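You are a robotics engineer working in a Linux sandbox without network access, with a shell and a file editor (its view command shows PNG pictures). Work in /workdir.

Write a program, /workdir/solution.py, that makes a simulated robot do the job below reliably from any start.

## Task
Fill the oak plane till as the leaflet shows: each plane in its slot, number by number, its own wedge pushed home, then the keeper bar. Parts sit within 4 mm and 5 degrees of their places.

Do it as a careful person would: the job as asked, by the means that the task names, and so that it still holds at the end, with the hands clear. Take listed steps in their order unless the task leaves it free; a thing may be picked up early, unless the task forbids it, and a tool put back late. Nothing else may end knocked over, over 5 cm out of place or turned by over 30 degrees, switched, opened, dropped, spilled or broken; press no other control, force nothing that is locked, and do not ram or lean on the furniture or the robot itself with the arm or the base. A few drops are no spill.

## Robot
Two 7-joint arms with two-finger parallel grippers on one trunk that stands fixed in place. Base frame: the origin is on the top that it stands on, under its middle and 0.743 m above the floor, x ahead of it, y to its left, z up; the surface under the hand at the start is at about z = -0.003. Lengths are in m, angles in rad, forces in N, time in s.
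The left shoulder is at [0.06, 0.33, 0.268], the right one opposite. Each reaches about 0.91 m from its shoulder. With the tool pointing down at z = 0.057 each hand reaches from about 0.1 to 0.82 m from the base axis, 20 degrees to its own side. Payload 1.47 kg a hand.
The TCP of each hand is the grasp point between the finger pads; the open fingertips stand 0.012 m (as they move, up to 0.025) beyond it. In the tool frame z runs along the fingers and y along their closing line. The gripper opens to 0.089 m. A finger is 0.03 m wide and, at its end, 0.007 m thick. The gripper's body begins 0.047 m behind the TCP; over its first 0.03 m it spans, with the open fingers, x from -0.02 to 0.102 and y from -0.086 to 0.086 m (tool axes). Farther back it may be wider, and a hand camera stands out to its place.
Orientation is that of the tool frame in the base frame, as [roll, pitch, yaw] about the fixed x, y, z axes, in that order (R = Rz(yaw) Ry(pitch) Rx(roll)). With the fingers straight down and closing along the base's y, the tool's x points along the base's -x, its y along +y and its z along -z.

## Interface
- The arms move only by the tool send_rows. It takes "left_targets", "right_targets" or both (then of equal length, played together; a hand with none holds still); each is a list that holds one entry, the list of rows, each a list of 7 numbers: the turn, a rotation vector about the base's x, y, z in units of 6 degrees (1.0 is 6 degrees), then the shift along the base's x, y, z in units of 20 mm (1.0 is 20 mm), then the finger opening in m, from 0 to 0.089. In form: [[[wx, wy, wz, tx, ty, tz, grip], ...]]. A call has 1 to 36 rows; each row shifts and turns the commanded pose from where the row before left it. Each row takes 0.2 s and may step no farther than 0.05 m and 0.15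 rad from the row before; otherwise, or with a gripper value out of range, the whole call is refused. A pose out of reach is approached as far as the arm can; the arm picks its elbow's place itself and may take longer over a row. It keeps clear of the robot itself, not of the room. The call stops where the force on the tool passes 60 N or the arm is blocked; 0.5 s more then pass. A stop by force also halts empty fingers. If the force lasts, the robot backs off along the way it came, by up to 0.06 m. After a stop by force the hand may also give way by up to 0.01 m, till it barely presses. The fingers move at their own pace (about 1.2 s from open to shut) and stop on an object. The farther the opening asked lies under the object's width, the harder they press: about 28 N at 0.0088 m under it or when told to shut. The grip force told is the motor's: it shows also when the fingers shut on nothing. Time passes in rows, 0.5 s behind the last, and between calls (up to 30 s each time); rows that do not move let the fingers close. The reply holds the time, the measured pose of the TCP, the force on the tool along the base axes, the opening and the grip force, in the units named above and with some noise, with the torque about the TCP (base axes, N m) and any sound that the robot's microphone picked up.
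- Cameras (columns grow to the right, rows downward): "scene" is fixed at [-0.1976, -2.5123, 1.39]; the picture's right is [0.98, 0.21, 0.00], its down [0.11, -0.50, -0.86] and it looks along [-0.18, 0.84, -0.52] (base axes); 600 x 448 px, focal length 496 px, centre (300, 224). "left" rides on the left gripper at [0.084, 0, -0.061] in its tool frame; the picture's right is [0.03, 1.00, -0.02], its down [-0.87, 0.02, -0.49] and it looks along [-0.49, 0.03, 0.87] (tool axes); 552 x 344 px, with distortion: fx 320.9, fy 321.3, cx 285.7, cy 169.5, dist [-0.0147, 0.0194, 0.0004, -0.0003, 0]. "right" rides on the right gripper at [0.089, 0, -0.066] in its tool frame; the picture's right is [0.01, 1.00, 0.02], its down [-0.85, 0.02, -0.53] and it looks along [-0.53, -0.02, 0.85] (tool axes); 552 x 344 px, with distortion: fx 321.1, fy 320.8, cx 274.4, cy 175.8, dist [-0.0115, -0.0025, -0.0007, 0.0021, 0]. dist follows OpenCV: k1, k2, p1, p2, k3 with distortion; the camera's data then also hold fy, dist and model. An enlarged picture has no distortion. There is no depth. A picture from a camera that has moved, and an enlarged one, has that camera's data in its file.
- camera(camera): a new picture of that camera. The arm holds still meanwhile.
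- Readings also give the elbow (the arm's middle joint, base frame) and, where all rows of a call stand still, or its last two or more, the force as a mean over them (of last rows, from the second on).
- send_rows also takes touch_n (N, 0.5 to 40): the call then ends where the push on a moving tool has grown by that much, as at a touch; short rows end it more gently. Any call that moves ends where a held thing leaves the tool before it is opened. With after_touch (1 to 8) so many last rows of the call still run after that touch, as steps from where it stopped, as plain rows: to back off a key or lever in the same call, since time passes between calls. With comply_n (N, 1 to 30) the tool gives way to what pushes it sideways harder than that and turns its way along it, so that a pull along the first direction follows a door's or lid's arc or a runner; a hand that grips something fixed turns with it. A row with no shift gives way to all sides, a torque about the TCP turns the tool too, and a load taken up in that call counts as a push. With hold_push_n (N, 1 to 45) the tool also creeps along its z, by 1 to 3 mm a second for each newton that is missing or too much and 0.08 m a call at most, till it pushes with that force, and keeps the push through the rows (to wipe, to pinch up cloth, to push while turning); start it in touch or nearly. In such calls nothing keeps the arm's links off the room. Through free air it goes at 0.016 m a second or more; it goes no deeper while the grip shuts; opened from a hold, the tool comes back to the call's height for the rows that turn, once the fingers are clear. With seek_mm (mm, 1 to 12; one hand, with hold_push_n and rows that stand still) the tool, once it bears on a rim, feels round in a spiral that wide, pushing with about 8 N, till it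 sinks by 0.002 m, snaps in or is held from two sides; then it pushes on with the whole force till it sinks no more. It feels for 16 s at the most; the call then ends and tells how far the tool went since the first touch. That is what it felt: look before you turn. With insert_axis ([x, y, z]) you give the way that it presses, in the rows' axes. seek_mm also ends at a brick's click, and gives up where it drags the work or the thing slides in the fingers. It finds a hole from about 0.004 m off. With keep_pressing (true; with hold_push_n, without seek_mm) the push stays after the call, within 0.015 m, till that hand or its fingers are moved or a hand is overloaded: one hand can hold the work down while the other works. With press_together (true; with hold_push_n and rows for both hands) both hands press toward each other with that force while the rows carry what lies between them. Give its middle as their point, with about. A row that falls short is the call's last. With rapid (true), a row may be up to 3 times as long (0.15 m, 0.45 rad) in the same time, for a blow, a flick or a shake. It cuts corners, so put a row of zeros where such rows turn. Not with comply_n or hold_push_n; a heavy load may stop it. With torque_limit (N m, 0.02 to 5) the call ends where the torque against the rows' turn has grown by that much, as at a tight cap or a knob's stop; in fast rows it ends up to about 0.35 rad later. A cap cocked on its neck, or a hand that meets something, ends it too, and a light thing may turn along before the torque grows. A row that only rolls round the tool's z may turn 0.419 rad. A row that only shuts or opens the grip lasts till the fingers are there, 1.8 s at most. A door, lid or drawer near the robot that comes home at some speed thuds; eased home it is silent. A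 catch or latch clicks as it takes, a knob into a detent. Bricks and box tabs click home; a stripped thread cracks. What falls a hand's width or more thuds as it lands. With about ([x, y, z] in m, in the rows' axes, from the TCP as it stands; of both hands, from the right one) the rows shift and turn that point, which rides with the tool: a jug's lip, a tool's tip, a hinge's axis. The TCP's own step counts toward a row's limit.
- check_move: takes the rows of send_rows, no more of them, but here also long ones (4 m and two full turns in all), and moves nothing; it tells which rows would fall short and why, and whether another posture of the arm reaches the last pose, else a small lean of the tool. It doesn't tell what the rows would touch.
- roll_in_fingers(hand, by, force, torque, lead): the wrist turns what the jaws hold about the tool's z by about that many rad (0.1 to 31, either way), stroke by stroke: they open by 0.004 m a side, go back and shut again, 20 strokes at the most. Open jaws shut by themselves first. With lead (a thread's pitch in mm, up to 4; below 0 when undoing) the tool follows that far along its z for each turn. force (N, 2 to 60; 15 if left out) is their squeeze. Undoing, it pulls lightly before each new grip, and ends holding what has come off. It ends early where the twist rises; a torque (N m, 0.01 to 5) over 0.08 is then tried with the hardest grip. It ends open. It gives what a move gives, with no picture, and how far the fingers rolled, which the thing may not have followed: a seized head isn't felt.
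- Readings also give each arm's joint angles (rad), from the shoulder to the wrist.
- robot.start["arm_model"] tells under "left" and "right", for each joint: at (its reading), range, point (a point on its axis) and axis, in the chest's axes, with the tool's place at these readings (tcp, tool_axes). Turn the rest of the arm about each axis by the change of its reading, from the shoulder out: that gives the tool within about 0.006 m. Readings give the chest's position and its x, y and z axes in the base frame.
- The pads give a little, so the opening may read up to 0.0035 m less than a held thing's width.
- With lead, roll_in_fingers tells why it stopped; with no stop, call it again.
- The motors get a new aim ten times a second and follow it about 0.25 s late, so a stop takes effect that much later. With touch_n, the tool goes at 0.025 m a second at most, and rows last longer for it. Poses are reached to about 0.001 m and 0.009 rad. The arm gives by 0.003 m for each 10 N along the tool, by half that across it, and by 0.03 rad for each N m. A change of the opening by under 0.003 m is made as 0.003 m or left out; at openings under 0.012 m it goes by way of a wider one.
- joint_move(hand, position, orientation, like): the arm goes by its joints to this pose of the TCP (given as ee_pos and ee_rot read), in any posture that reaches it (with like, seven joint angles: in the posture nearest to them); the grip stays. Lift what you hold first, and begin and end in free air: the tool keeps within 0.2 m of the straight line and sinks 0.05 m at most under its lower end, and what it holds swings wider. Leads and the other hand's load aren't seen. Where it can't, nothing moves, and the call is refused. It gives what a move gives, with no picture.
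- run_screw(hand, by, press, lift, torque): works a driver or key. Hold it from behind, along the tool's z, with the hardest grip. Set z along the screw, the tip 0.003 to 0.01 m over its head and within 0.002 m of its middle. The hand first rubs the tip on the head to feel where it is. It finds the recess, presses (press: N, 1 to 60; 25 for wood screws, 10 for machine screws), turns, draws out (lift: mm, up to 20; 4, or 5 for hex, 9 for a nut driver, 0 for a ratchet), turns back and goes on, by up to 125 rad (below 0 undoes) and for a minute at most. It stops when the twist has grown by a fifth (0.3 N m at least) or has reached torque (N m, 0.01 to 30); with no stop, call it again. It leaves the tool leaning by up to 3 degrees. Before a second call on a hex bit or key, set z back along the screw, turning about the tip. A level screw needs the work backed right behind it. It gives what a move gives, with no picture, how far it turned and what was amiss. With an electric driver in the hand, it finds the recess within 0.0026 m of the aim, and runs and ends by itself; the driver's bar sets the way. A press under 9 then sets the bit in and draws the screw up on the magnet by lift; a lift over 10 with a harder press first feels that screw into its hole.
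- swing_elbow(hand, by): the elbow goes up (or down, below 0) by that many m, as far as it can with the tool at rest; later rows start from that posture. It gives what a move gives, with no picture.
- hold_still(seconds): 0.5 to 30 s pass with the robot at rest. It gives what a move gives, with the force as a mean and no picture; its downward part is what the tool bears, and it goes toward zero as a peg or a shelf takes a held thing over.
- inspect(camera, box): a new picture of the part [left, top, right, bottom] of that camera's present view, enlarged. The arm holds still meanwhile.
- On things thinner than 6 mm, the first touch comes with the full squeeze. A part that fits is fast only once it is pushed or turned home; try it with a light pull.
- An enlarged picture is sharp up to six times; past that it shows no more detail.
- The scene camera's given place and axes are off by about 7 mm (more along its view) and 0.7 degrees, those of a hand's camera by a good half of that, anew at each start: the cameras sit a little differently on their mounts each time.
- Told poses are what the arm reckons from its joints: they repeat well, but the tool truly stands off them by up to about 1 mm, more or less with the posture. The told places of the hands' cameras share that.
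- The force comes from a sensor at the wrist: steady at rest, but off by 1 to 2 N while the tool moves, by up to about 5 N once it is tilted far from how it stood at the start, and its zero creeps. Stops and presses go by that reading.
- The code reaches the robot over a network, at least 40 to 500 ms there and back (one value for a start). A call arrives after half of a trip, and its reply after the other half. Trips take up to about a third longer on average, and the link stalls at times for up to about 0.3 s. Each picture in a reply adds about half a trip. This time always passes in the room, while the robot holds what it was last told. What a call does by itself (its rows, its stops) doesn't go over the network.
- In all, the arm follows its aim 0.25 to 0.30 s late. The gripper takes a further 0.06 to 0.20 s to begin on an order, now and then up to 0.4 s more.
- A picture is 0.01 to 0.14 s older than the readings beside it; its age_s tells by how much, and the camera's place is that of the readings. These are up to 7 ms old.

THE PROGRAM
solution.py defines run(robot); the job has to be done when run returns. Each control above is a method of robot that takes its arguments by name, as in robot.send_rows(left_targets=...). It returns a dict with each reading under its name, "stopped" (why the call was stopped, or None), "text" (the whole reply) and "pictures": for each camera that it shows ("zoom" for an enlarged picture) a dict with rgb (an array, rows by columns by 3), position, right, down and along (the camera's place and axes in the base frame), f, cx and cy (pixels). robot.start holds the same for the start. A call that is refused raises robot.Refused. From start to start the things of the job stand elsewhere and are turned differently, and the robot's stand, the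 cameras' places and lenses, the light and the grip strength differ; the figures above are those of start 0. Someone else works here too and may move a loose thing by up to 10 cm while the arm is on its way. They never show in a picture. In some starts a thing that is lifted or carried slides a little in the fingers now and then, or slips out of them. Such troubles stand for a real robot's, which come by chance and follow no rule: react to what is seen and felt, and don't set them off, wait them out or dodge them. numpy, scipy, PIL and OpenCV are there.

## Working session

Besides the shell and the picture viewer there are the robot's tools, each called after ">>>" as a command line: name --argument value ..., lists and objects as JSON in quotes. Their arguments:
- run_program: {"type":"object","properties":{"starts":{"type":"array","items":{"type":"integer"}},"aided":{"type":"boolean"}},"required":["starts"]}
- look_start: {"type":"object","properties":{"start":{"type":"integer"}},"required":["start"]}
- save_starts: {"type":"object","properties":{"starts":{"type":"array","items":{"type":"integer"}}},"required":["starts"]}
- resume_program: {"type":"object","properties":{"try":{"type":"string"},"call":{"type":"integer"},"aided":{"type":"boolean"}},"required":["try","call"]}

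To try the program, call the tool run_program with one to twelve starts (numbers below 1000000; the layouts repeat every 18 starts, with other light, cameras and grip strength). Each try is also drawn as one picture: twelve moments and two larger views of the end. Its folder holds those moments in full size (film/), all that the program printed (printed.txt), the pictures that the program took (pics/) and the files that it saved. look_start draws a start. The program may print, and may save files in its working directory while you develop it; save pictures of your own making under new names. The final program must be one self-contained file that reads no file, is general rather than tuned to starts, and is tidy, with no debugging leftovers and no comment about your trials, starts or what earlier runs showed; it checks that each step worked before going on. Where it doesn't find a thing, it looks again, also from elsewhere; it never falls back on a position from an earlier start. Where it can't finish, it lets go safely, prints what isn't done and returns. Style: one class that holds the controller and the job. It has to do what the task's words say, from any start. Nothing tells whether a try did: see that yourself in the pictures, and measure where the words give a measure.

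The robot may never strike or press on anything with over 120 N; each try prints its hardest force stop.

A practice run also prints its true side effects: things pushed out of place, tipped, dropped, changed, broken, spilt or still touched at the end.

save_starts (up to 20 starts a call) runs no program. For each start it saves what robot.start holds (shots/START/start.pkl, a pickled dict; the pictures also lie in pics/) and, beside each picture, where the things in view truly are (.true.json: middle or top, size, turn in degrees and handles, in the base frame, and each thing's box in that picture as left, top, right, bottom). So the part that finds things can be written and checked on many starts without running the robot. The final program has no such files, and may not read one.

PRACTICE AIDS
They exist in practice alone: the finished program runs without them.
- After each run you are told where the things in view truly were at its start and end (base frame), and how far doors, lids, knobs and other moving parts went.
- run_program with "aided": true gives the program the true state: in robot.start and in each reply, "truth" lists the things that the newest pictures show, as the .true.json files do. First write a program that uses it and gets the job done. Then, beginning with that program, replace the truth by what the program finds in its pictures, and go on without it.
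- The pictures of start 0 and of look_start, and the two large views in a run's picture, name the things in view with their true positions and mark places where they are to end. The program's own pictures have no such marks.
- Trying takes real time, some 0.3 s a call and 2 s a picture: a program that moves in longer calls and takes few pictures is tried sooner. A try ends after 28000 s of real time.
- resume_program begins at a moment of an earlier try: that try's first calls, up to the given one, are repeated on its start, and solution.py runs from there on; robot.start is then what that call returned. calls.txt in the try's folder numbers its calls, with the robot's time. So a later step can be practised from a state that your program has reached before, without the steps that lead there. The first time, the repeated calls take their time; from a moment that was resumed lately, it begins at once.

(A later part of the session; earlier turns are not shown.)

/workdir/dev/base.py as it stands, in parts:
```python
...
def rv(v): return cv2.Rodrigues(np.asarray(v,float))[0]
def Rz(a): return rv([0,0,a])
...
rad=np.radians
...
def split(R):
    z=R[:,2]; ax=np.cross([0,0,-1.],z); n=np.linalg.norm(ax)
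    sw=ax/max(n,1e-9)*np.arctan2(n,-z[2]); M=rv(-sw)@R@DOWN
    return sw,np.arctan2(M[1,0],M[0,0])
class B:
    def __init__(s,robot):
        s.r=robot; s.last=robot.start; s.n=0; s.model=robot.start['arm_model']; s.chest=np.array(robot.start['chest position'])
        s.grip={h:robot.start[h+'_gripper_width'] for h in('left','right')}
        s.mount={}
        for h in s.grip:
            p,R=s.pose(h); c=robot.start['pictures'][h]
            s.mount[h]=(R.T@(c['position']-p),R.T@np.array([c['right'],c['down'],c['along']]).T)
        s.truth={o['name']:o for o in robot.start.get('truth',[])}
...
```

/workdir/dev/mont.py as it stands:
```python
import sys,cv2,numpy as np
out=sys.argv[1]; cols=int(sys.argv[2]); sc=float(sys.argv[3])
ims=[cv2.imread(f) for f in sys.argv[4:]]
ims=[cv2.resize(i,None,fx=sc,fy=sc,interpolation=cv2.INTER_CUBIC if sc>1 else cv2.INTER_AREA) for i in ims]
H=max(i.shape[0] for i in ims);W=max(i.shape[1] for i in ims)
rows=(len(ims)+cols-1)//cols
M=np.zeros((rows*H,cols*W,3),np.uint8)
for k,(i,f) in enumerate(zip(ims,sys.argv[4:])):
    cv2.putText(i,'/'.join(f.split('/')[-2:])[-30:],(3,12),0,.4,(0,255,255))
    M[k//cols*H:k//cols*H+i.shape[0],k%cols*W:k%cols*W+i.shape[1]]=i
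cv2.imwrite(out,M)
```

View /workdir/pics/m1.png

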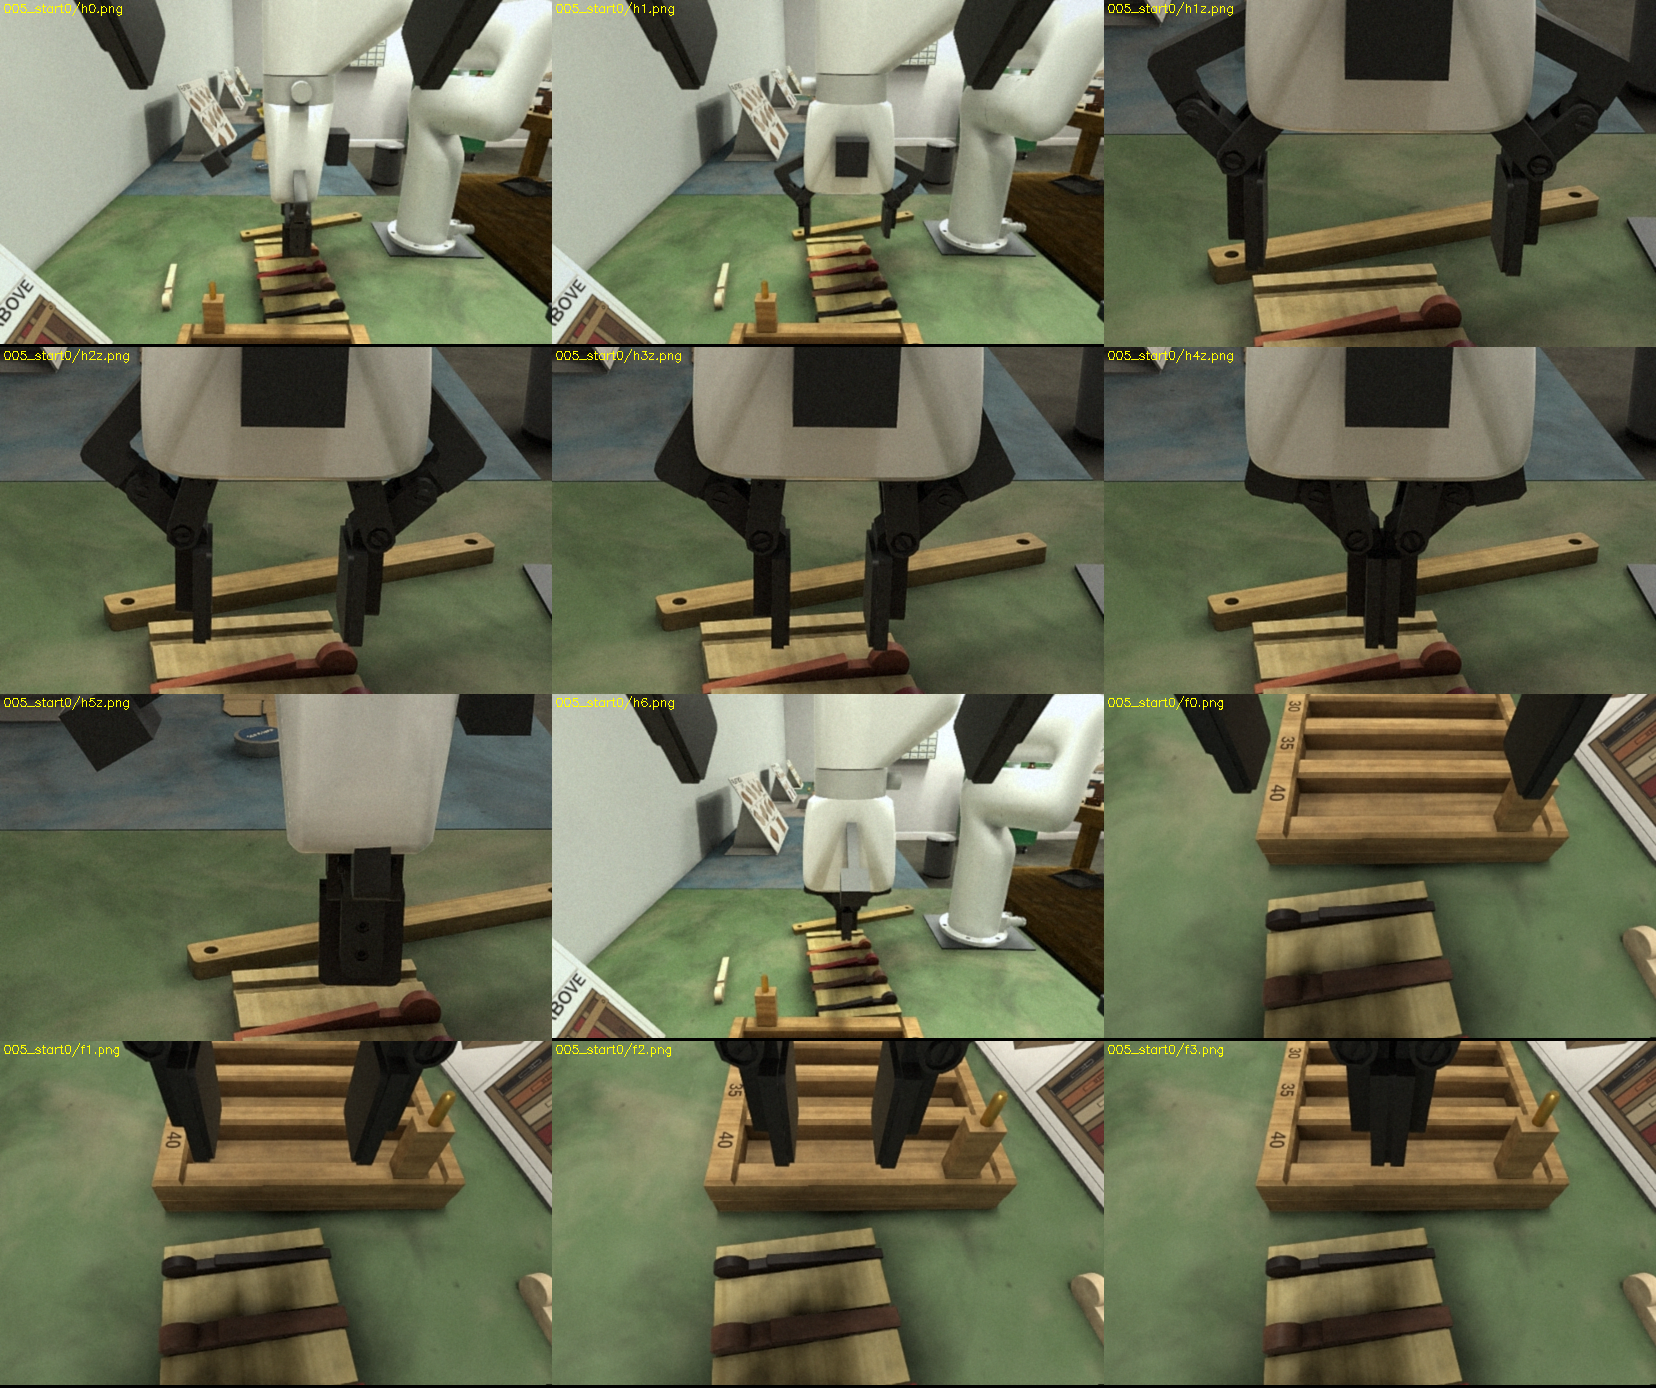

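```bash
cd /workdir && cat > dev/meas.py <<'E'
import sys,glob,os; sys.path.insert(0,'/workdir/dev')
from base import *
from types import SimpleNamespace as NS
def load(f):
    d=pickle.load(open(f,'rb')); c=d['pic']
    K=np.array([[c['f'],0,c['cx']],[0,c.get('fy',c['f']),c['cy']],[0,0,1.]])
    im=c['rgb']
    if 'dist' in c: im=cv2.undistort(im,K,np.array(c['dist']))
    R=np.array([c['right'],c['down'],c['along']]).T; u,_,vt=np.linalg.svd(R); R=u@vt
    return NS(name=os.path.basename(f)[:-4],im=im,K=K,R=R,p=np.array(c['position']),R0=R,p0=np.array(c['position']),hand=d['hand'],pose=d['pose'],truth=d['truth'],last=d['last'])
def proj(v,X):
    Y=(np.asarray(X)-v.p)@v.R; return Y[...,:2]/Y[...,2:]*[v.K[0,0],v.K[1,1]]+v.K[:2,2]
def ray(v,uv):
    uv=np.asarray(uv,float); d=np.concatenate([(uv-v.K[:2,2])/[v.K[0,0],v.K[1,1]],np.ones(uv.shape[:-1]+(1,))],-1)@v.R.T
    return d/np.linalg.norm(d,axis=-1,keepdims=True)
def corr(v,e): v.R=v.R0@rv(e[:3]); v.p=v.p0+v.R0@e[3:6]
def ortho(v,o,a,b,ra,rb,res):
    A,Bb=np.meshgrid(np.arange(ra[0],ra[1],res),np.arange(rb[1],rb[0],-res))
    uv=proj(v,np.array(o)+A[...,None]*a+Bb[...,None]*b).astype(np.float32)
    im=cv2.remap(v.im,uv[...,0],uv[...,1],cv2.INTER_CUBIC)[...,::-1].copy()
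    im=(255*(im/255.)**.7).astype(np.uint8)
    for x in np.arange(np.ceil(ra[0]*100),ra[1]*100):
        u=int(round((x/100-ra[0])/res)); cv2.putText(im,str(int(x)),(u-5,10),0,.35,(0,255,255))
        for y in np.arange(np.ceil(rb[0]*100),rb[1]*100):
            w=int(round((rb[1]-y/100)/res)); cv2.circle(im,(u,w),1,(255,255,0),-1); cv2.putText(im,str(int(y)),(0,w+4),0,.35,(0,255,255))
    return im
E
cat > dev/ba.py <<'E'
from meas import *
from scipy.optimize import least_squares
D='runs/005_start0/'
out={}
for hand,pat in(('right','t*.pkl'),('left','p?.pkl')):
    V=[load(f) for f in sorted(glob.glob(D+pat))]
    if hand=='left': V+=[load(f) for f in sorted(glob.glob(D+'p?_?.pkl'))]
    sift=cv2.SIFT_create(contrastThreshold=0.012)
    F=[sift.detectAndCompute(cv2.cvtColor(v.im,cv2.COLOR_RGB2GRAY),None) for v in V]
    M=[]
    for i in range(len(V)):
        for j in range(i):
            if np.linalg.norm(V[i].p-V[j].p)<.001 or len(F[i][0])<3 or len(F[j][0])<3: continue
            m=[a for a,b in cv2.BFMatcher().knnMatch(F[i][1],F[j][1],k=2) if a.distance<.8*b.distance]
            if len(m)<3: continue
            M.append((i,j,np.array([F[i][0][a.queryIdx].pt for a in m])-.25,np.array([F[j][0][a.trainIdx].pt for a in m])-.25))
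    def res(e):
        for v in V: corr(v,e)
        r=[]
        for i,j,a,b in M:
            da=ray(V[i],a+e[6]);db=ray(V[j],b+e[6])
            # closest approach with height limited to the table range
            A=V[i].p[:2]-da[:,:2]/da[:,2:]*V[i].p[2]-V[j].p[:2]+db[:,:2]/db[:,2:]*V[j].p[2]; S=da[:,:2]/da[:,2:]-db[:,:2]/db[:,2:]
            z=np.clip(-(A*S).sum(1)/((S*S).sum(1)+1e-9),-.01,.12); r.append((A+z[:,None]*S).ravel()*1e3)
        return np.concatenate(r)
    e=np.zeros(7)
    for sc in(6,2,.7): e=least_squares(res,e,loss='cauchy',f_scale=sc,x_scale=[.01]*3+[.004]*3+[1]).x
    r=res(e); print(hand,e,len(r)//2,(abs(r)<1).mean(),np.median(abs(r[abs(r)<3])))
    out[hand]=e
pickle.dump(out,open('dev/cal0.pkl','wb'))
E
python3 dev/ba.py; cat > dev/t1.py <<'E'
from meas import *
D='runs/005_start0/'
# pixel convention: compare zooms with the full picture taken from the same place
for a,b in(('t0','t0_0'),('t0','t0_3'),('t6','t6_1'),('p0','p0_1'),('p2','p2_1'),('k0','k0_0')):
    A=load(D+a+'.pkl');Z=load(D+b+'.pkl')
    H=A.K@A.R.T@Z.R@np.linalg.inv(Z.K); k=Z.K[0,0]/A.K[0,0]
    w=cv2.warpPerspective(A.im,H,Z.im.shape[1::-1],flags=cv2.INTER_CUBIC|cv2.WARP_INVERSE_MAP).mean(2).astype(np.float32)
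    z=cv2.GaussianBlur(Z.im.mean(2).astype(np.float32),(0,0),k*.6)
    _,W=cv2.findTransformECC(z,w,np.eye(2,3,dtype=np.float32),cv2.MOTION_TRANSLATION)
    print(a,b,round(k,2),W[:,2],W[:,2]/(k-1))
E
python3 dev/t1.py
```

```text
right [-0.0255  0.292  -1.6308  0.0066 -0.0484  0.3458 -4.6016] 22125 0.46987570621468927 0.6884483977352123
left [ 0.1228  0.1572 -1.0017 -0.0068 -0.0358  0.2479 -9.7224] 2567 0.845929100116868 0.16759214016079968
t0 t0_0 3.38 [-0.6973  1.2194] [-0.2935  0.5132]
t0 t0_3 3.61 [-1.1649 -2.1428] [-0.447  -0.8223]
t6 t6_1 3.61 [-1.676  -1.6773] [-0.6422 -0.6427]
p0 p0_1 4.87 [-2.52  -4.234] [-0.6509 -1.0936]
p2 p2_1 4.88 [-2.5138 -3.1562] [-0.6485 -0.8142]
k0 k0_0 4.71 [-0.2328 -2.2992] [-0.0628 -0.6199]
```

```bash
cd /workdir && sed -i "s/\[c\['f'\],0,c\['cx'\]\],\[0,c.get('fy',c\['f'\]),c\['cy'\]\]/[c['f'],0,c['cx']-.5],[0,c.get('fy',c['f']),c['cy']-.5]/" dev/meas.py && python3 - <<'E'
s=open('/workdir/dev/ba.py').read()
s=s.replace("r.append((A+z[:,None]*S).ravel()*1e3)","r.append(((A+z[:,None]*S)/((V[i].p[2]+V[j].p[2])/2-z[:,None])).ravel()*320)")
s=s.replace("a+e[6]","a").replace("b+e[6]","b").replace("np.zeros(7)","np.zeros(6)").replace("+[1]).x",",bounds=(-.02,.02)).x")
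open('/workdir/dev/ba.py','w').write(s)
E
python3 dev/ba.py; cat > dev/t2.py <<'E'
from meas import *
D='runs/005_start0/'; cal=pickle.load(open('dev/cal0.pkl','rb'))
def L(n):
    v=load(D+n+'.pkl'); corr(v,cal[v.hand]); return v
a=rad(-88);u=np.array([np.cos(a),np.sin(a),0]);w=np.array([-u[1],u[0],0]);Z=np.array([0,0,1.])
s=.979
i1=ortho(L('t6'),[.351,.079,.037],u*s,w*s,(-.16,.16),(-.13,.13),.0003)
cv2.imwrite('pics/m1.png',i1)
E
python3 dev/t2.py; R=runs/005_start0; python3 dev/mont.py pics/m2.png 3 1 $R/t8_0.png $R/t8_2.png $R/t3_3.png $R/t0_0.png $R/p0_1.png $R/p1_1.png $R/p3_1.png $R/p4_0.png $R/k1_0.png
```

```text
right [-0.0039  0.     -0.0014  0.0031 -0.0024  0.0101] 21945 0.23827751196172248 0.26312822809113273
left [ 0.0074 -0.0094  0.02    0.0025 -0.0066  0.02  ] 2542 0.30940204563335955 0.20140837194443922
```

View /workdir/pics/m1.png

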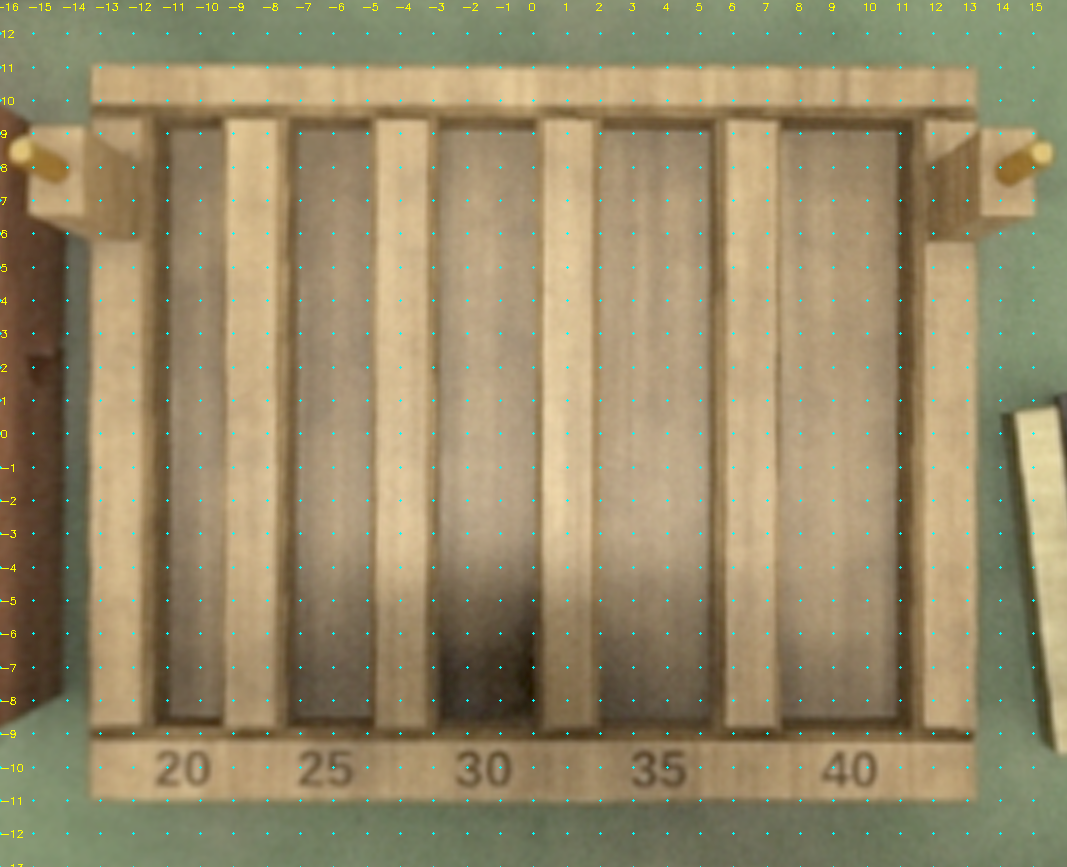

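View /workdir/pics/m2.png

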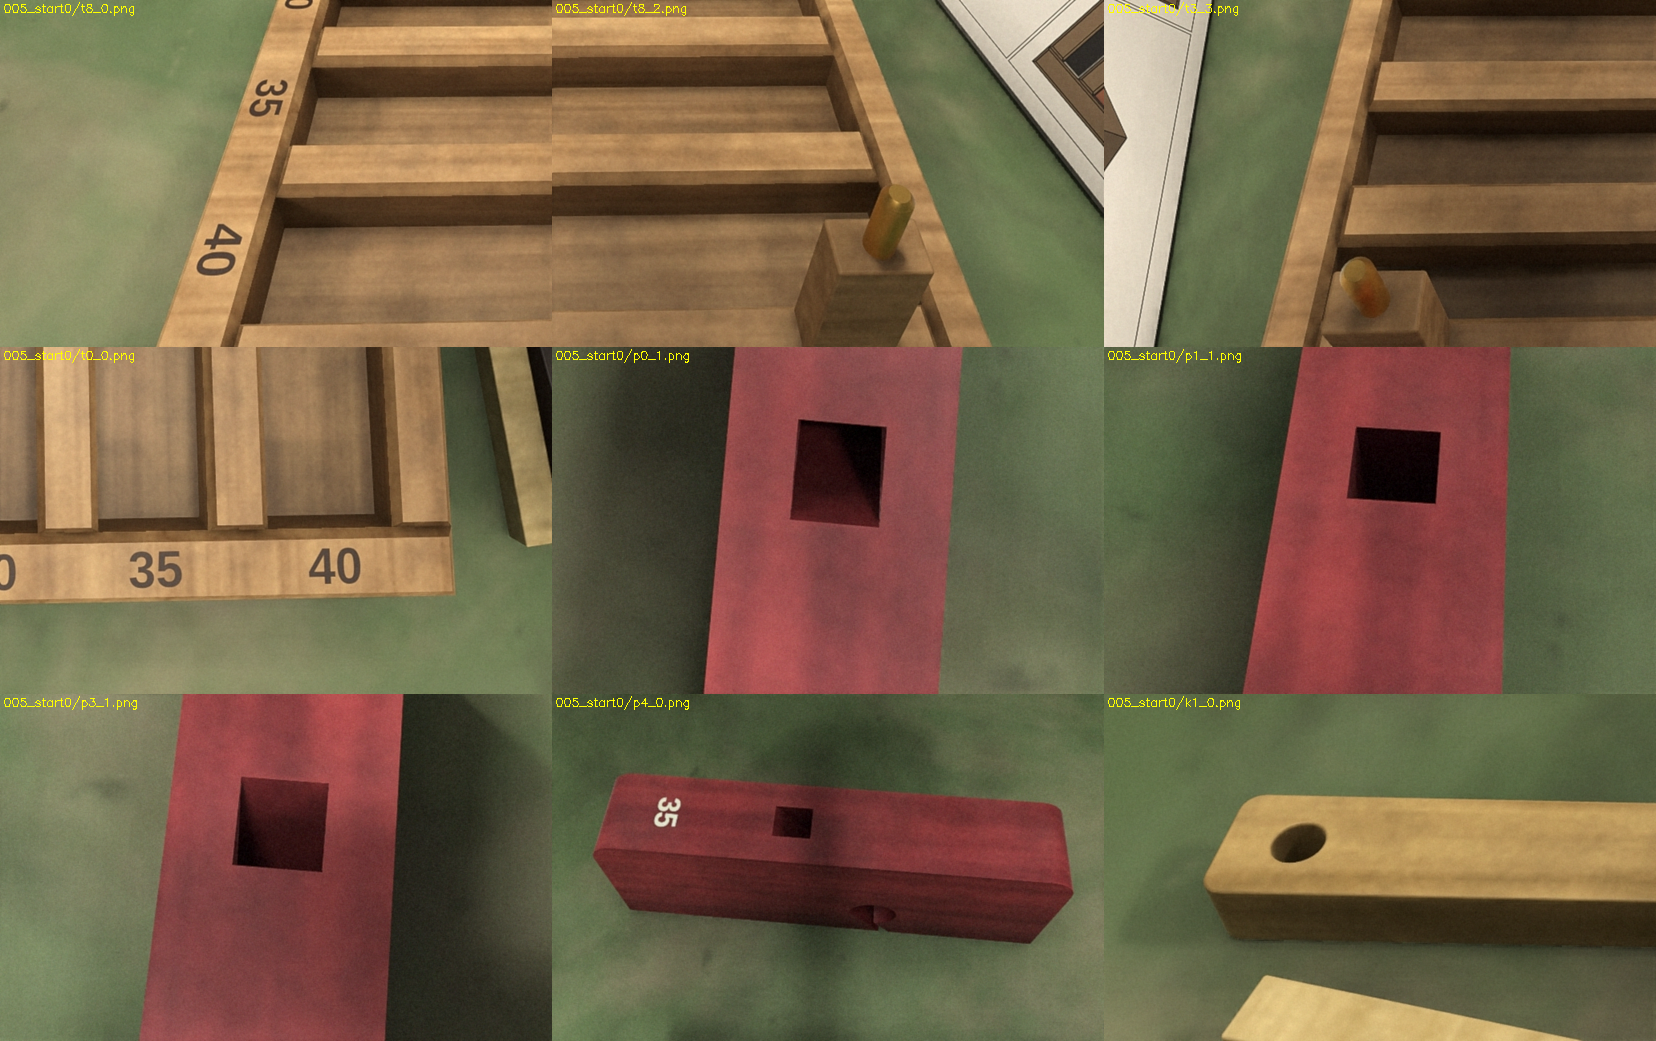

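```bash
cd /workdir && cat > dev/edge.py <<'E'
from meas import *
def prism(outline,axis,lo,hi):
    """outline counter-clockwise in the two other axes (in order)"""
    o=np.array(outline,float); lift=lambda a,h:np.insert(a,axis,h,axis=-1)
    d=np.roll(o,-1,0)-o; n=lift(np.c_[d[:,1],-d[:,0]]/np.linalg.norm(d,axis=1)[:,None],0); e=np.eye(3)[axis]
    E=[]
    for i in range(len(o)):
        for h,m in((lo,-e),(hi,e)): E.append([lift(o[i],h),lift(o[i]+d[i],h),n[i],m])
        E.append([lift(o[i],lo),lift(o[i],hi),n[i],n[i-1]])
    S=np.vstack([np.c_[n,(n*lift(o,0)).sum(1)],np.r_[e,hi],np.r_[-e,-lo]])
    return np.array(E),S
def rect(a,b,c,d): return [(a,c),(b,c),(b,d),(a,d)]
def arc(x,y,r,a,b,n): return [(x+r*np.cos(t),y+r*np.sin(t)) for t in rad(np.linspace(a,b,n))]
def model(parts,extra=(),step=8.03,solids=None):
    S=[s for _,s in parts] if solids is None else solids; out=[]
    for k,E in enumerate([e for e,_ in parts]+list(extra)):
        for a,b,n1,n2 in E:
            n=int(np.ceil(np.linalg.norm(b-a)/step))
            for i in range(n): out.append([a+(b-a)*i/n,a+(b-a)*(i+1)/n,n1,n2])
    E=np.array(out); mid=E[:,:2].mean(1); keep=np.ones(len(E),bool)
    for s in S:
        for a,b in((2,3),(3,2)): keep&=~(((mid+.3*E[:,a]-.05*E[:,b])@s[:,:3].T<s[:,3]).all(1))
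    E=E[keep]; E[:,:2]*=1e-3
    return NS(E=E,S=[s*[1,1,1,1e-3] for s in S])
def hidden(P,c,solids):
    h=np.zeros(len(P),bool)
    for s in solids:
        a=P@s[:,:3].T-s[:,3]+2e-4; b=c@s[:,:3].T-s[:,3]+2e-4
        t=a/(a-b+1e-12)
        h|=(np.where(a>b,t,0).max(1).clip(0,None)<np.where(a<=b,t,1).min(1).clip(None,1))
    return h
def pose(p,R,s=1):
    T=np.eye(4);T[:3,:3]=R*s;T[:3,3]=p;return T
def ap(T,P): return P@T[:3,:3].T+T[:3,3]
def pr(K,X): return X[...,:2]/X[...,2:]*[K[0,0],K[1,1]]+K[:2,2]
def visible(v,m,T,occ=()):
    """T object->camera; occ: (solids,T)"""
    c=np.linalg.inv(T)[:3,3]; mid=m.E[:,:2].mean(1); d=c-mid
    f1=(d*m.E[:,2]).sum(1)>0;f2=(d*m.E[:,3]).sum(1)>0; sm=(m.E[:,2]*m.E[:,3]).sum(1)>.9
    ok=np.where(sm,f1^f2,f1|f2)&~hidden(mid,c,m.S)
    X=ap(T,m.E[:,:2]);uv=pr(v.K,X);H,W=v.im.shape[:2]
    ok&=((uv>3)&(uv<[W-4,H-4])&(X[...,2:]>.02)).all((1,2))&(np.linalg.norm(uv[:,1]-uv[:,0],axis=1)>.5)
    for S,To in occ:
        Ti=np.linalg.inv(To)
        for k in(0,1): ok&=~hidden(ap(Ti,X[:,k]),Ti[:3,3],S)
    return ok
def measure(v,uv,r,gmin=2.):
    if not hasattr(v,'f'): v.f=cv2.GaussianBlur(v.im.astype(np.float32),(0,0),.7)
    d=uv[:,1]-uv[:,0];L=np.linalg.norm(d,axis=1);n=np.c_[-d[:,1],d[:,0]]/L[:,None]
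    t=np.arange(-r-1.5,r+1.51,.5)
    G=(uv[:,0,None,None]+d[:,None,None]*np.linspace(.1,.9,9)[:,None,None]+n[:,None,None]*t[:,None]).astype(np.float32)
    I=cv2.remap(v.f,G.reshape(-1,len(t),2),None,cv2.INTER_CUBIC,borderMode=cv2.BORDER_REPLICATE).reshape(len(uv),9,len(t),3).mean(1)
    g=np.linalg.norm(I[:,2:]-I[:,:-2],axis=2); t=t[2:-2]; a,b,c=g[:,:-2],g[:,1:-1],g[:,2:]
    sc=np.where((b>a)&(b>=c),b/(b+8),0)*np.exp(-.5*(t/r*1.5)**2); k=sc.argmax(1); i=np.arange(len(uv))
    a,b,c=a[i,k],b[i,k],c[i,k]
    off=t[k]+.25*(a-c)/np.minimum(a-2*b+c,-1e-6)
    w=np.where((sc[i,k]>0)&(b>gmin),b/(b+8),0)*np.minimum(L,12)/12
    return n,(uv.mean(1)*n).sum(1)+np.where(w>0,off,0),w
def fit(build,par,sig,radii,verbose=True):
    """build(par)-> list of (view,model,T,occ)"""
    keys=list(sig); p0=dict(par); par=dict(par)
    for r in radii:
        base=build(par); M=[]
        for v,m,T,occ in base:
            ok=visible(v,m,T,occ)
            if ok.sum()==0: M.append(None);continue
            X=ap(T,m.E[ok,:2]); rp=max(1.5,r*1e-3*v.K[0,0]/X[...,2].mean())
            M.append((ok,*measure(v,pr(v.K,X),rp),rp))
        def res(B): return np.concatenate([(pr(v.K,ap(T,m.E[q[0],:2])).mean(1)*q[1]).sum(1)-q[2] for (v,m,T,_),q in zip(B,M) if q])
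        r0=res(base); w0=np.concatenate([q[3] for q in M if q]); rp=np.concatenate([q[3]*0+q[4] for q in M if q]); J=[]
        for k in keys:
            for e in(1e-4,-1e-4):
                try: J.append((res(build({**par,k:par[k]+e*sig[k]}))-r0)/e);break
                except IndexError: pass
            else: J.append(r0*0)
        J=np.array(J).T; x0=np.array([(par[k]-p0[k])/sig[k] for k in keys]); dx=0*x0
        for _ in range(6):
            rr=r0+J@dx; w=w0/(1+(rr/(rp/3))**2)**2; H=J.T@(J*w[:,None])+np.eye(len(keys))
            dx=-np.linalg.solve(H,J.T@(w*r0)+x0)
        for k,d in zip(keys,dx): par[k]+=d*sig[k]
    sd=np.sqrt(np.diag(np.linalg.inv(H)))
    if verbose: print('med',np.median(abs(rr[w0>.1])).round(3),len(rr),' '.join('%s=%.2f(%.2f)'%(k,par[k],s*sig[k]) for k,s in zip(keys,sd) if k[0]!='_'))
    return par
def draw(B,name,cols=3,sc=1):
    ims={}
    for v,m,T,occ in B:
        im=ims.setdefault(v.name,cv2.resize((255*(v.im[...,::-1]/255.)**.7).astype(np.uint8)[:344],None,fx=sc,fy=sc,interpolation=cv2.INTER_CUBIC))
        for a,b in (pr(v.K,ap(T,m.E[visible(v,m,T,occ),:2]))+.5)*sc-.5: cv2.line(im,tuple((a*16).astype(int)),tuple(((a+b)*8).astype(int)),(255,255,0),1,cv2.LINE_AA,4)
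    L=[i[::-1,::-1] for i in ims.values()]; L+=[L[0]*0]*(-len(L)%cols)
    cv2.imwrite(name,np.vstack([np.hstack(L[i:i+cols]) for i in range(0,len(L),cols)]))
FING=[prism(rect(-19,19,a,b),2,-80,16)[1]*[1,1,1,1e-3] for a,b in((41,64),(-64,-41))]
def cam(v,p,per=True):
    e=np.array([p.get(v.hand[0]+str(i),0) for i in range(6)])*1e-3
    g=v.name.split('_')[0]; e=e+np.array([p.get('_'+g+str(i),0) for i in range(6)])*1e-3
    return np.linalg.inv(pose(v.p0+v.R0@e[3:],v.R0@rv(e[:3])))
def fing(v): return (FING,np.linalg.inv(pose(v.p0,v.R0))@pose(*v.pose))
E
cat > dev/t3.py <<'E'
from edge import *
from functools import lru_cache
D='runs/005_start0/'
V=[load(f) for f in sorted(glob.glob(D+'t*.pkl'))]
G=dict(X=115,Y=139,H=40,F=16,xf=-93,xb=100,c=2,d=20,ch=2.5,cv=4,Hd=40,px0=60,px1=82,py0=122,py1=138.5,ph=88,pinx=71,piny=130,pinr=4,pinh=110)
@lru_cache(50)
def till(*a):
    g=NS(**dict(zip(G,a))); parts=[prism(rect(-g.X,g.X,-g.Y,g.Y),2,0,g.F)]
    parts.append(prism([(-g.X,g.F),(g.xf,g.F),(g.xf,g.H-g.cv),(g.xf-g.ch,g.H),(-g.X,g.H)],1,-g.Y,g.Y))
    parts.append(prism([(g.xb,g.F),(g.X,g.F),(g.X,g.H),(g.xb+g.ch,g.H),(g.xb,g.H-g.cv)],1,-g.Y,g.Y))
    y=(150+5*g.c+4*g.d)/2; ys=[g.Y]; ex=[]
    for w in(20,25,30,35,40):
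        ys+=[y,y-w-g.c]; E=prism(rect(g.xf,g.xb,y-w-g.c,y),2,0,g.F)[0][1::3]; E[:,2]*=-1; E[:,3]=E[:,2]*.99+E[:,3]*.3;E[:,2]=E[:,3]*.5; ex.append(E); y-=w+g.c+g.d
    ys.append(-g.Y)
    for i in range(6):
        b,a=ys[2*i:2*i+2]
        parts.append(prism([(a,g.F),(b,g.F)]+([(b,g.Hd-g.cv),(b-g.ch,g.Hd)] if i else [(b,g.Hd)])+([(a+g.ch,g.Hd),(a,g.Hd-g.cv)] if i<5 else [(a,g.Hd)]),0,g.xf,g.xb))
    for s in(1,-1):
        parts.append(prism(rect(g.px0,g.px1,*sorted([s*g.py0,s*g.py1])),2,g.Hd,g.ph))
        parts.append(prism(arc(g.pinx,s*g.piny,g.pinr,0,340,18),2,g.ph,g.pinh))
    return model(parts,ex,step=12.03)
def build(p):
    m=till(*[p[k] for k in G]); T=pose(np.array([p['x'],p['y'],p['z']])*1e-3,Rz(p['a']*1e-3),.978)
    return [(v,m,cam(v,p)@T,[fing(v)]) for v in V]
p=dict(G,x=351,y=79,z=-3.3,a=35,**{'r%d'%i:0 for i in range(6)})
sig=dict(x=1,y=1,z=.1,a=10,**{'r%d'%i:4 for i in range(6)})
p=fit(build,p,dict(sig,H=3,Hd=3,xf=3,xb=3),[6,5,4,3,3,2])
sig.update({k:2 for k in G})
p=fit(build,p,sig,[3,3,2,2,1.5,1.5,1])
for i in range(9):
    for j in range(6): p['_t%d%d'%(i,j)]=0; sig['_t%d%d'%(i,j)]=.1
p=fit(build,p,sig,[1.5,1,1,.8])
pickle.dump(p,open('dev/tillfit.pkl','wb'))
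draw([b for b in build(p) if b[0].name in('t8','t8_0','t8_2','t3_3','t0_0','t6_2')],'pics/m1.png')
E
time python3 dev/t3.py
```

```text
med 0.491 8578 x=351.45(0.03) y=78.92(0.01) z=-2.38(0.07) a=39.95(0.70) r0=-3.49(0.31) r1=5.79(0.45) r2=-7.17(0.64) r3=1.39(0.15) r4=-0.51(0.13) r5=-4.55(0.06) H=39.06(0.10) Hd=40.85(0.07) xf=-94.47(0.04) xb=100.67(0.04)
med 0.319 8545 x=351.47(0.04) y=78.86(0.02) z=-2.37(0.10) a=36.36(0.78) r0=-2.36(0.31) r1=3.97(0.48) r2=-4.00(0.71) r3=1.95(0.16) r4=0.12(0.17) r5=-3.89(0.58) X=113.50(0.20) Y=137.18(0.23) H=41.37(0.16) F=19.40(0.13) xf=-93.69(0.16) xb=99.59(0.17) c=1.65(0.06) d=20.18(0.06) ch=2.50(0.03) cv=4.09(0.06) Hd=41.50(0.11) px0=59.27(0.13) px1=83.01(0.17) py0=122.23(0.23) py1=136.87(0.25) ph=88.17(0.20) pinx=71.17(0.15) piny=129.31(0.23) pinr=4.03(0.06) pinh=108.42(0.25)
med 0.2 8545 x=351.42(0.06) y=78.78(0.04) z=-2.37(0.10) a=32.61(0.88) r0=-2.51(0.32) r1=1.08(0.53) r2=-0.89(0.78) r3=2.62(0.17) r4=-0.03(0.17) r5=-2.86(0.60) X=113.01(0.20) Y=136.80(0.23) H=41.40(0.21) F=19.48(0.20) xf=-93.33(0.17) xb=99.36(0.18) c=1.56(0.06) d=20.12(0.06) ch=2.49(0.02) cv=4.06(0.06) Hd=41.47(0.18) px0=59.17(0.12) px1=82.92(0.17) py0=121.99(0.23) py1=136.46(0.26) ph=87.85(0.25) pinx=71.02(0.14) piny=129.04(0.23) pinr=4.00(0.05) pinh=108.39(0.28)
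real	0m9.659s
user	0m10.991s
sys	0m0.096s
```

View /workdir/pics/m1.png

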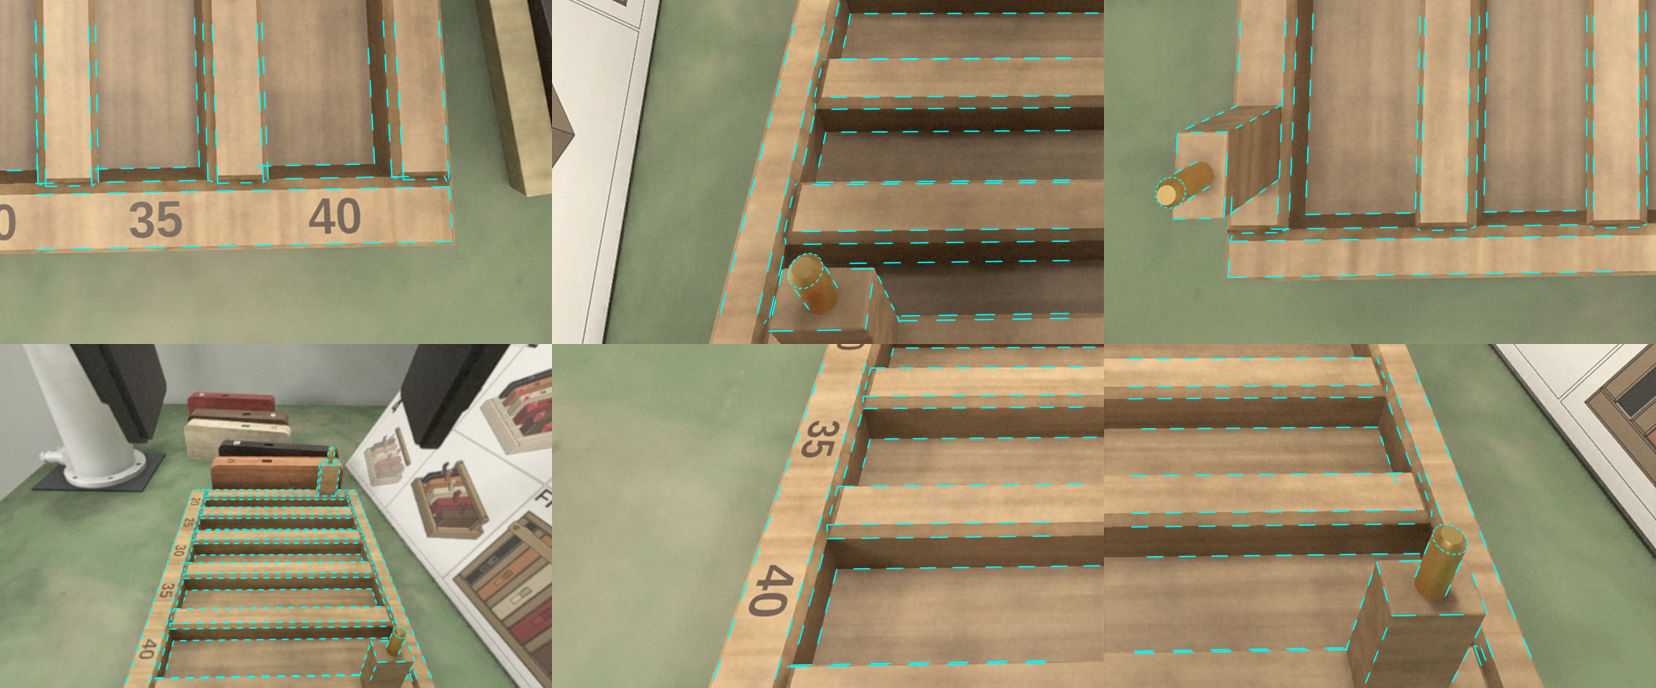

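```bash
cd /workdir && cat > dev/t4.py <<'E'
import json,numpy as np
A={}
for s in range(18):
    T={}
    for k in(s,s+18):
      for c in('scene','left','right'):
        for o in json.load(open(f'shots/{k}/pics/000_{c}.true.json'))['things']: T[o['name']]=o
    sc=(T['oak plane till']['size'][0]+T['oak plane till']['size'][1]+T['keeper bar']['size'][0]+T['red plane']['size'][0])/(277.6+230+285.6+190)
    print(s,round(sc*1e3,4),end='; ')
    for n,o in T.items(): A.setdefault(n,[]).append(np.array(o['size'])/sc)
print()
for n,a in A.items(): print(n,np.mean(a,0).round(2),np.std(a,0).round(2))
E
python3 dev/t4.py
python3 - <<'E'
s=open('/workdir/dev/t3.py').read()
s=s.replace("H=40,F=16,xf=-93,xb=100,c=2,d=20,ch=2.5,cv=4,Hd=40,px0=60,px1=82,py0=122,py1=138.5,ph=88,pinx=71,piny=130,pinr=4,pinh=110","H=42,F=20,xf=-93,xb=99,c=1.5,d=20,ch=2.5,cv=4,Hd=42,px0=59,px1=83,py0=121.7,py1=136,ph=88.5,pinx=71,piny=128.8,pinr=4,pinh=109").replace("X=115,Y=139","X=113.5,Y=137.3")
s=s.replace("x=1,y=1,z=.1","x=.01,y=1,z=.001").replace(".978",".979").replace("sig.update({k:2 for k in G})","sig.update({k:2 for k in G})").replace("[1.5,1,1,.8]","[1.5,1,1,1,1,.8,.8,.8]").replace("=.1\n","=.03\n")
open('/workdir/dev/t3.py','w').write(s)
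E
python3 dev/t3.py | tail -1
cat > dev/t2.py <<'E'
from edge import *
D='runs/005_start0/'; p=pickle.load(open('dev/tillfit.pkl','rb'))
def L(n,D=D):
    v=load(D+n+'.pkl'); corr(v,np.array([p.get(v.hand[0]+str(i),0) for i in range(6)])*1e-3); return v
Z=np.array([0,0,1.]);s=.979
U=lambda a:np.array([np.cos(rad(a)),np.sin(rad(a)),0])
i1=ortho(L('w3'),np.array([.522,-.169,-.0033])+U(192)*.0054,U(102)*s,Z*s,(-.07,.07),(-.008,.035),.000125)
i2=ortho(L('p4_0'),np.array([.25,.546,-.0033])+U(-94)*.017,U(-4)*s,Z*s,(-.112,.112),(-.01,.08),.0002)
w=min(i1.shape[1],i2.shape[1])
cv2.imwrite('pics/m1.png',np.vstack([i1[:,:w],i2[:,:w]]))
E
python3 dev/t2.py
```

```text
0 0.9784; 1 0.955; 2 0.9306; 3 1.074; 4 0.9693; 5 1.0812; 6 0.9693; 7 0.9693; 8 0.9947; 9 0.9866; 10 0.9266; 11 1.0639; 12 1.0374; 13 1.0761; 14 0.9693; 15 1.0598; 16 1.0598; 17 1.0374; 
black plane [189.82  19.96  67.87] [0.19 0.34 0.26]
black wedge [118.75   7.99  22.87] [0.27 0.34 0.28]
orange plane [189.82  24.92  67.87] [0.19 0.26 0.26]
orange wedge [118.74   9.37  22.89] [0.28 0.19 0.28]
cream plane [189.82  30.    67.87] [0.19 0.23 0.26]
cream wedge [118.75  11.08  22.87] [0.27 0.29 0.28]
red plane [189.82  34.95  67.87] [0.19 0.29 0.26]
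red wedge [118.75  12.41  22.87] [0.27 0.27 0.28]
brown plane [189.82  39.87  67.87] [0.19 0.27 0.26]
brown wedge [118.75  14.17  22.87] [0.27 0.24 0.28]
keeper bar [285.69  23.87  14.17] [0.24 0.26 0.24]
oak plane till [277.53 230.17 111.86] [0.18 0.17 0.35]
leaflet [417.87 192.02 263.66] [21.29  9.79 13.44]
wedge rest [206.03 120.64  13.97] [12.13  8.34  1.2 ]
med 0.291 8537 x=351.01(0.01) y=78.84(0.02) z=-3.30(0.00) a=34.24(0.83) r0=-2.05(0.32) r1=2.23(0.51) r2=-2.32(0.75) r3=2.46(0.17) r4=0.33(0.17) r5=-4.32(0.60) X=114.10(0.20) Y=137.20(0.23) H=42.20(0.14) F=20.37(0.09) xf=-93.19(0.16) xb=100.08(0.18) c=1.64(0.07) d=20.19(0.06) ch=2.50(0.03) cv=4.08(0.06) Hd=42.46(0.07) px0=59.72(0.13) px1=83.41(0.18) py0=122.21(0.24) py1=136.80(0.26) ph=89.17(0.19) pinx=71.59(0.15) piny=129.33(0.24) pinr=4.03(0.06) pinh=109.40(0.24)
```

View /workdir/pics/m1.png

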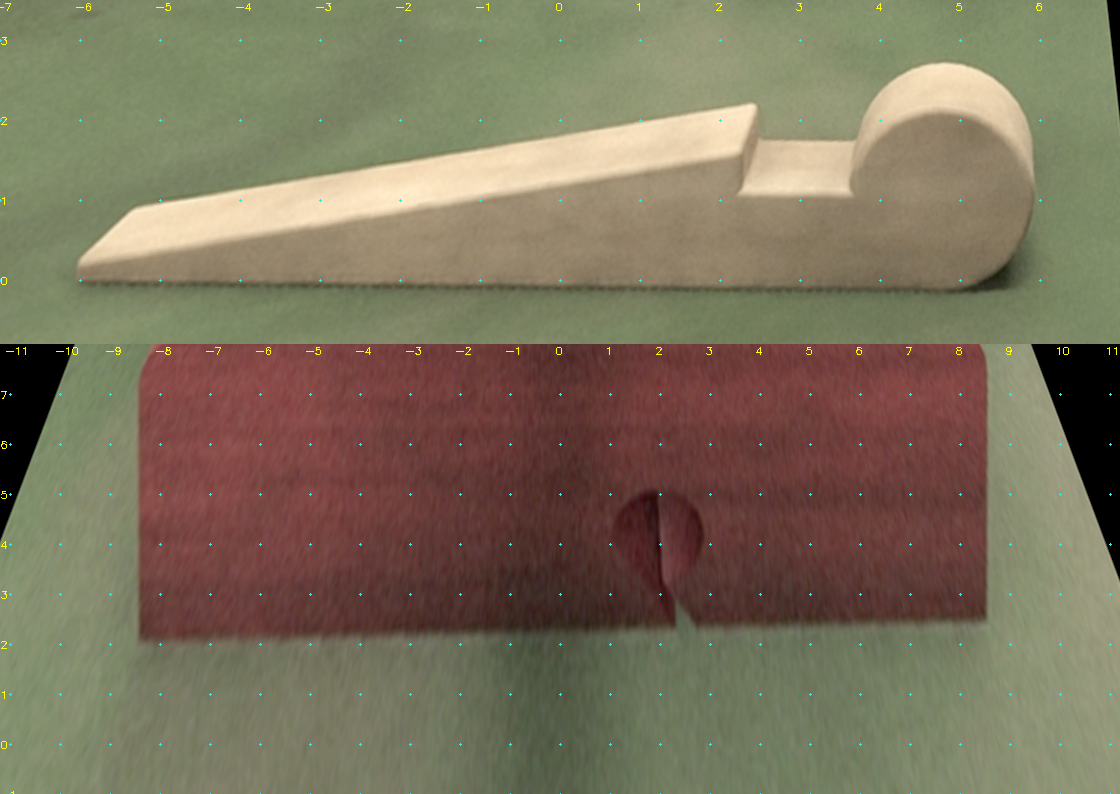

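```bash
cd /workdir && cat > dev/t5.py <<'E'
from edge import *
D='runs/005_start0/'; tp=pickle.load(open('dev/tillfit.pkl','rb')); rc={k:v for k,v in tp.items() if k[0]=='r'}
LV=lambda pat:[load(f) for f in sorted(glob.glob(D+pat))]
def hole(o,h):
    E=prism(o,2,0,h)[0][1::3]; E[:,2]=[1,0,0]; E[:,2]*=0; return E
V=LV('p*.pkl')
def build(p):
    g=NS(**p); o=[(-g.L,0),(g.L,0)]+arc(g.L-g.r1,g.H-g.r1,g.r1,0,90,6)+arc(-g.L+g.r2,g.H-g.r2,g.r2,90,180,6)
    ex=[hole(rect(g.m0,g.m1,g.my-g.mw/2,g.my+g.mw/2),g.H)]
    E=prism(arc(g.ex,g.ez,g.er,-30,210,13),1,-g.W/2,g.W/2)[0]; E=np.concatenate([E[0:-3:3],E[1:-3:3]]); E[:,2]=0; ex.append(E)
    E=prism([(g.bx,0),(g.bx-8,9.5),(0,0)],1,-g.W/2,g.W/2)[0][:2]; E[:,2]=0; ex.append(E)
    m=model([prism(o,1,-g.W/2,g.W/2)],ex,step=6.03); T=pose(np.array([g.x,g.y,g.z])*1e-3,Rz(g.a*1e-3),.978)
    return [(v,m,cam(v,p)@T,[fing(v)]) for v in V]
p=dict(L=95,H=68,W=35,r1=6,r2=12,m0=-30,m1=-12,my=0,mw=13.5,ex=22,ez=19,er=10,bx=26,x=250,y=546,z=-3.3,a=-70,**{'l%d'%i:0 for i in range(6)})
sig=dict(x=.1,y=.1,a=10,**{'l%d'%i:4 for i in range(6)})
p=fit(build,p,sig,[14,12,10,8,6,5,4,3,3,2])
sig.update({k:2 for k in 'L H W r1 r2 m0 m1 my mw ex ez er bx'.split()})
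for i in range(5):
    for j in range(6): p['_p%d%d'%(i,j)]=0; sig['_p%d%d'%(i,j)]=.1
p=fit(build,p,sig,[3,3,2,2,1.5,1.5,1,1,1,.7,.7]); print(p)
B=[b for b in build(p) if b[0].name in('p4_0','p0_1','p1_0')]
V=LV('w*.pkl')
def build(p):
    g=NS(**p); t=g.t/2
    m=model([prism([(-g.L,0),(g.sx,0),(g.sx,g.sh),(-g.L,g.th)],1,-t,t),prism(rect(g.sx,g.L-g.R,0,g.nh),1,-t,t),prism(arc(g.L-g.R,g.R,g.R,-90,250,18),1,-t,t)],step=6.03); T=pose(np.array([g.x,g.y,g.z])*1e-3,Rz(g.a*1e-3),.978)
    return [(v,m,cam(v,p)@T,[fing(v)]) for v in V]
p=dict(L=59.4,sx=23,sh=16.5,th=2,R=11.4,nh=11.5,t=11,x=522,y=-169,z=-3.3,a=1780,**rc)
sig=dict(x=1,y=1,a=10,z=1)
p=fit(build,p,sig,[3,3,2])
sig.update({k:2 for k in 'L sx sh th R nh t'.split()})
for i in range(5):
    for j in range(6): p['_w%d%d'%(i,j)]=0; sig['_w%d%d'%(i,j)]=.2
p=fit(build,p,sig,[2,1.5,1.5,1,1,1,.7,.7])
B+=build(p)[2:]
V=LV('k*.pkl')
def build(p):
    g=NS(**p); a=g.L-g.R;b=g.W-g.R
    m=model([prism(arc(a,b,g.R,0,90,5)+arc(-a,b,g.R,90,180,5)+arc(-a,-b,g.R,180,270,5)+arc(a,-b,g.R,270,360,5),2,0,g.H)],[hole(arc(s*g.hx,0,g.hr,0,345,24),g.H) for s in(1,-1)],step=6.03); T=pose(np.array([g.x,g.y,g.z])*1e-3,Rz(g.a*1e-3),.978)
    return [(v,m,cam(v,p)@T,[fing(v)]) for v in V]
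p=dict(L=143,W=12,R=4,H=14,hx=129,hr=4.5,x=292,y=-364,z=-3.3,a=366,**rc)
sig=dict(x=1,y=1,a=10,z=1)
p=fit(build,p,sig,[3,3,2])
sig.update({k:2 for k in 'L W R H hx hr'.split()})
for i in range(2):
    for j in range(6): p['_k%d%d'%(i,j)]=0; sig['_k%d%d'%(i,j)]=.2
p=fit(build,p,sig,[2,1.5,1.5,1,1,1,.7,.7])
B+=build(p)[4:5]
draw(B,'pics/m1.png')
E
python3 dev/t5.py | grep med
```

```text
med 0.304 943 x=249.83(0.08) y=545.94(0.02) a=-67.60(2.32) l0=5.43(1.30) l1=-3.13(1.78) l2=5.92(2.04) l3=2.58(0.40) l4=-3.39(0.31) l5=-11.24(0.17)
med 0.149 936 x=249.79(0.09) y=545.88(0.05) a=-66.78(3.24) l0=5.91(2.12) l1=-1.11(2.11) l2=5.75(2.94) l3=2.15(0.49) l4=-2.96(0.55) l5=-12.53(2.66) L=94.55(0.90) H=68.67(0.52) W=35.05(0.34) r1=10.87(0.84) r2=9.87(0.97) m0=-30.00(2.00) m1=-12.00(2.00) my=0.00(2.00) mw=13.50(2.00) ex=22.00(2.00) ez=19.00(2.00) er=10.00(2.00) bx=26.00(2.00)
med 0.581 275 x=521.98(0.04) y=-169.66(0.06) a=1791.70(0.76) z=-3.69(0.05)
med 0.173 283 x=521.99(0.14) y=-170.30(0.15) a=1789.72(0.85) z=-3.49(0.24) L=60.09(0.13) sx=23.46(0.18) sh=16.42(0.15) th=1.91(0.17) R=11.06(0.06) nh=11.46(0.16) t=11.04(0.06)
med 0.258 468 x=292.39(0.07) y=-363.04(0.03) a=366.25(0.20) z=-4.30(0.05)
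med 0.137 469 x=291.86(0.16) y=-363.27(0.19) a=366.26(0.26) z=-4.01(0.39) L=143.98(0.21) W=12.00(0.03) R=3.90(0.18) H=13.56(0.11) hx=129.00(2.00) hr=4.50(2.00)
```

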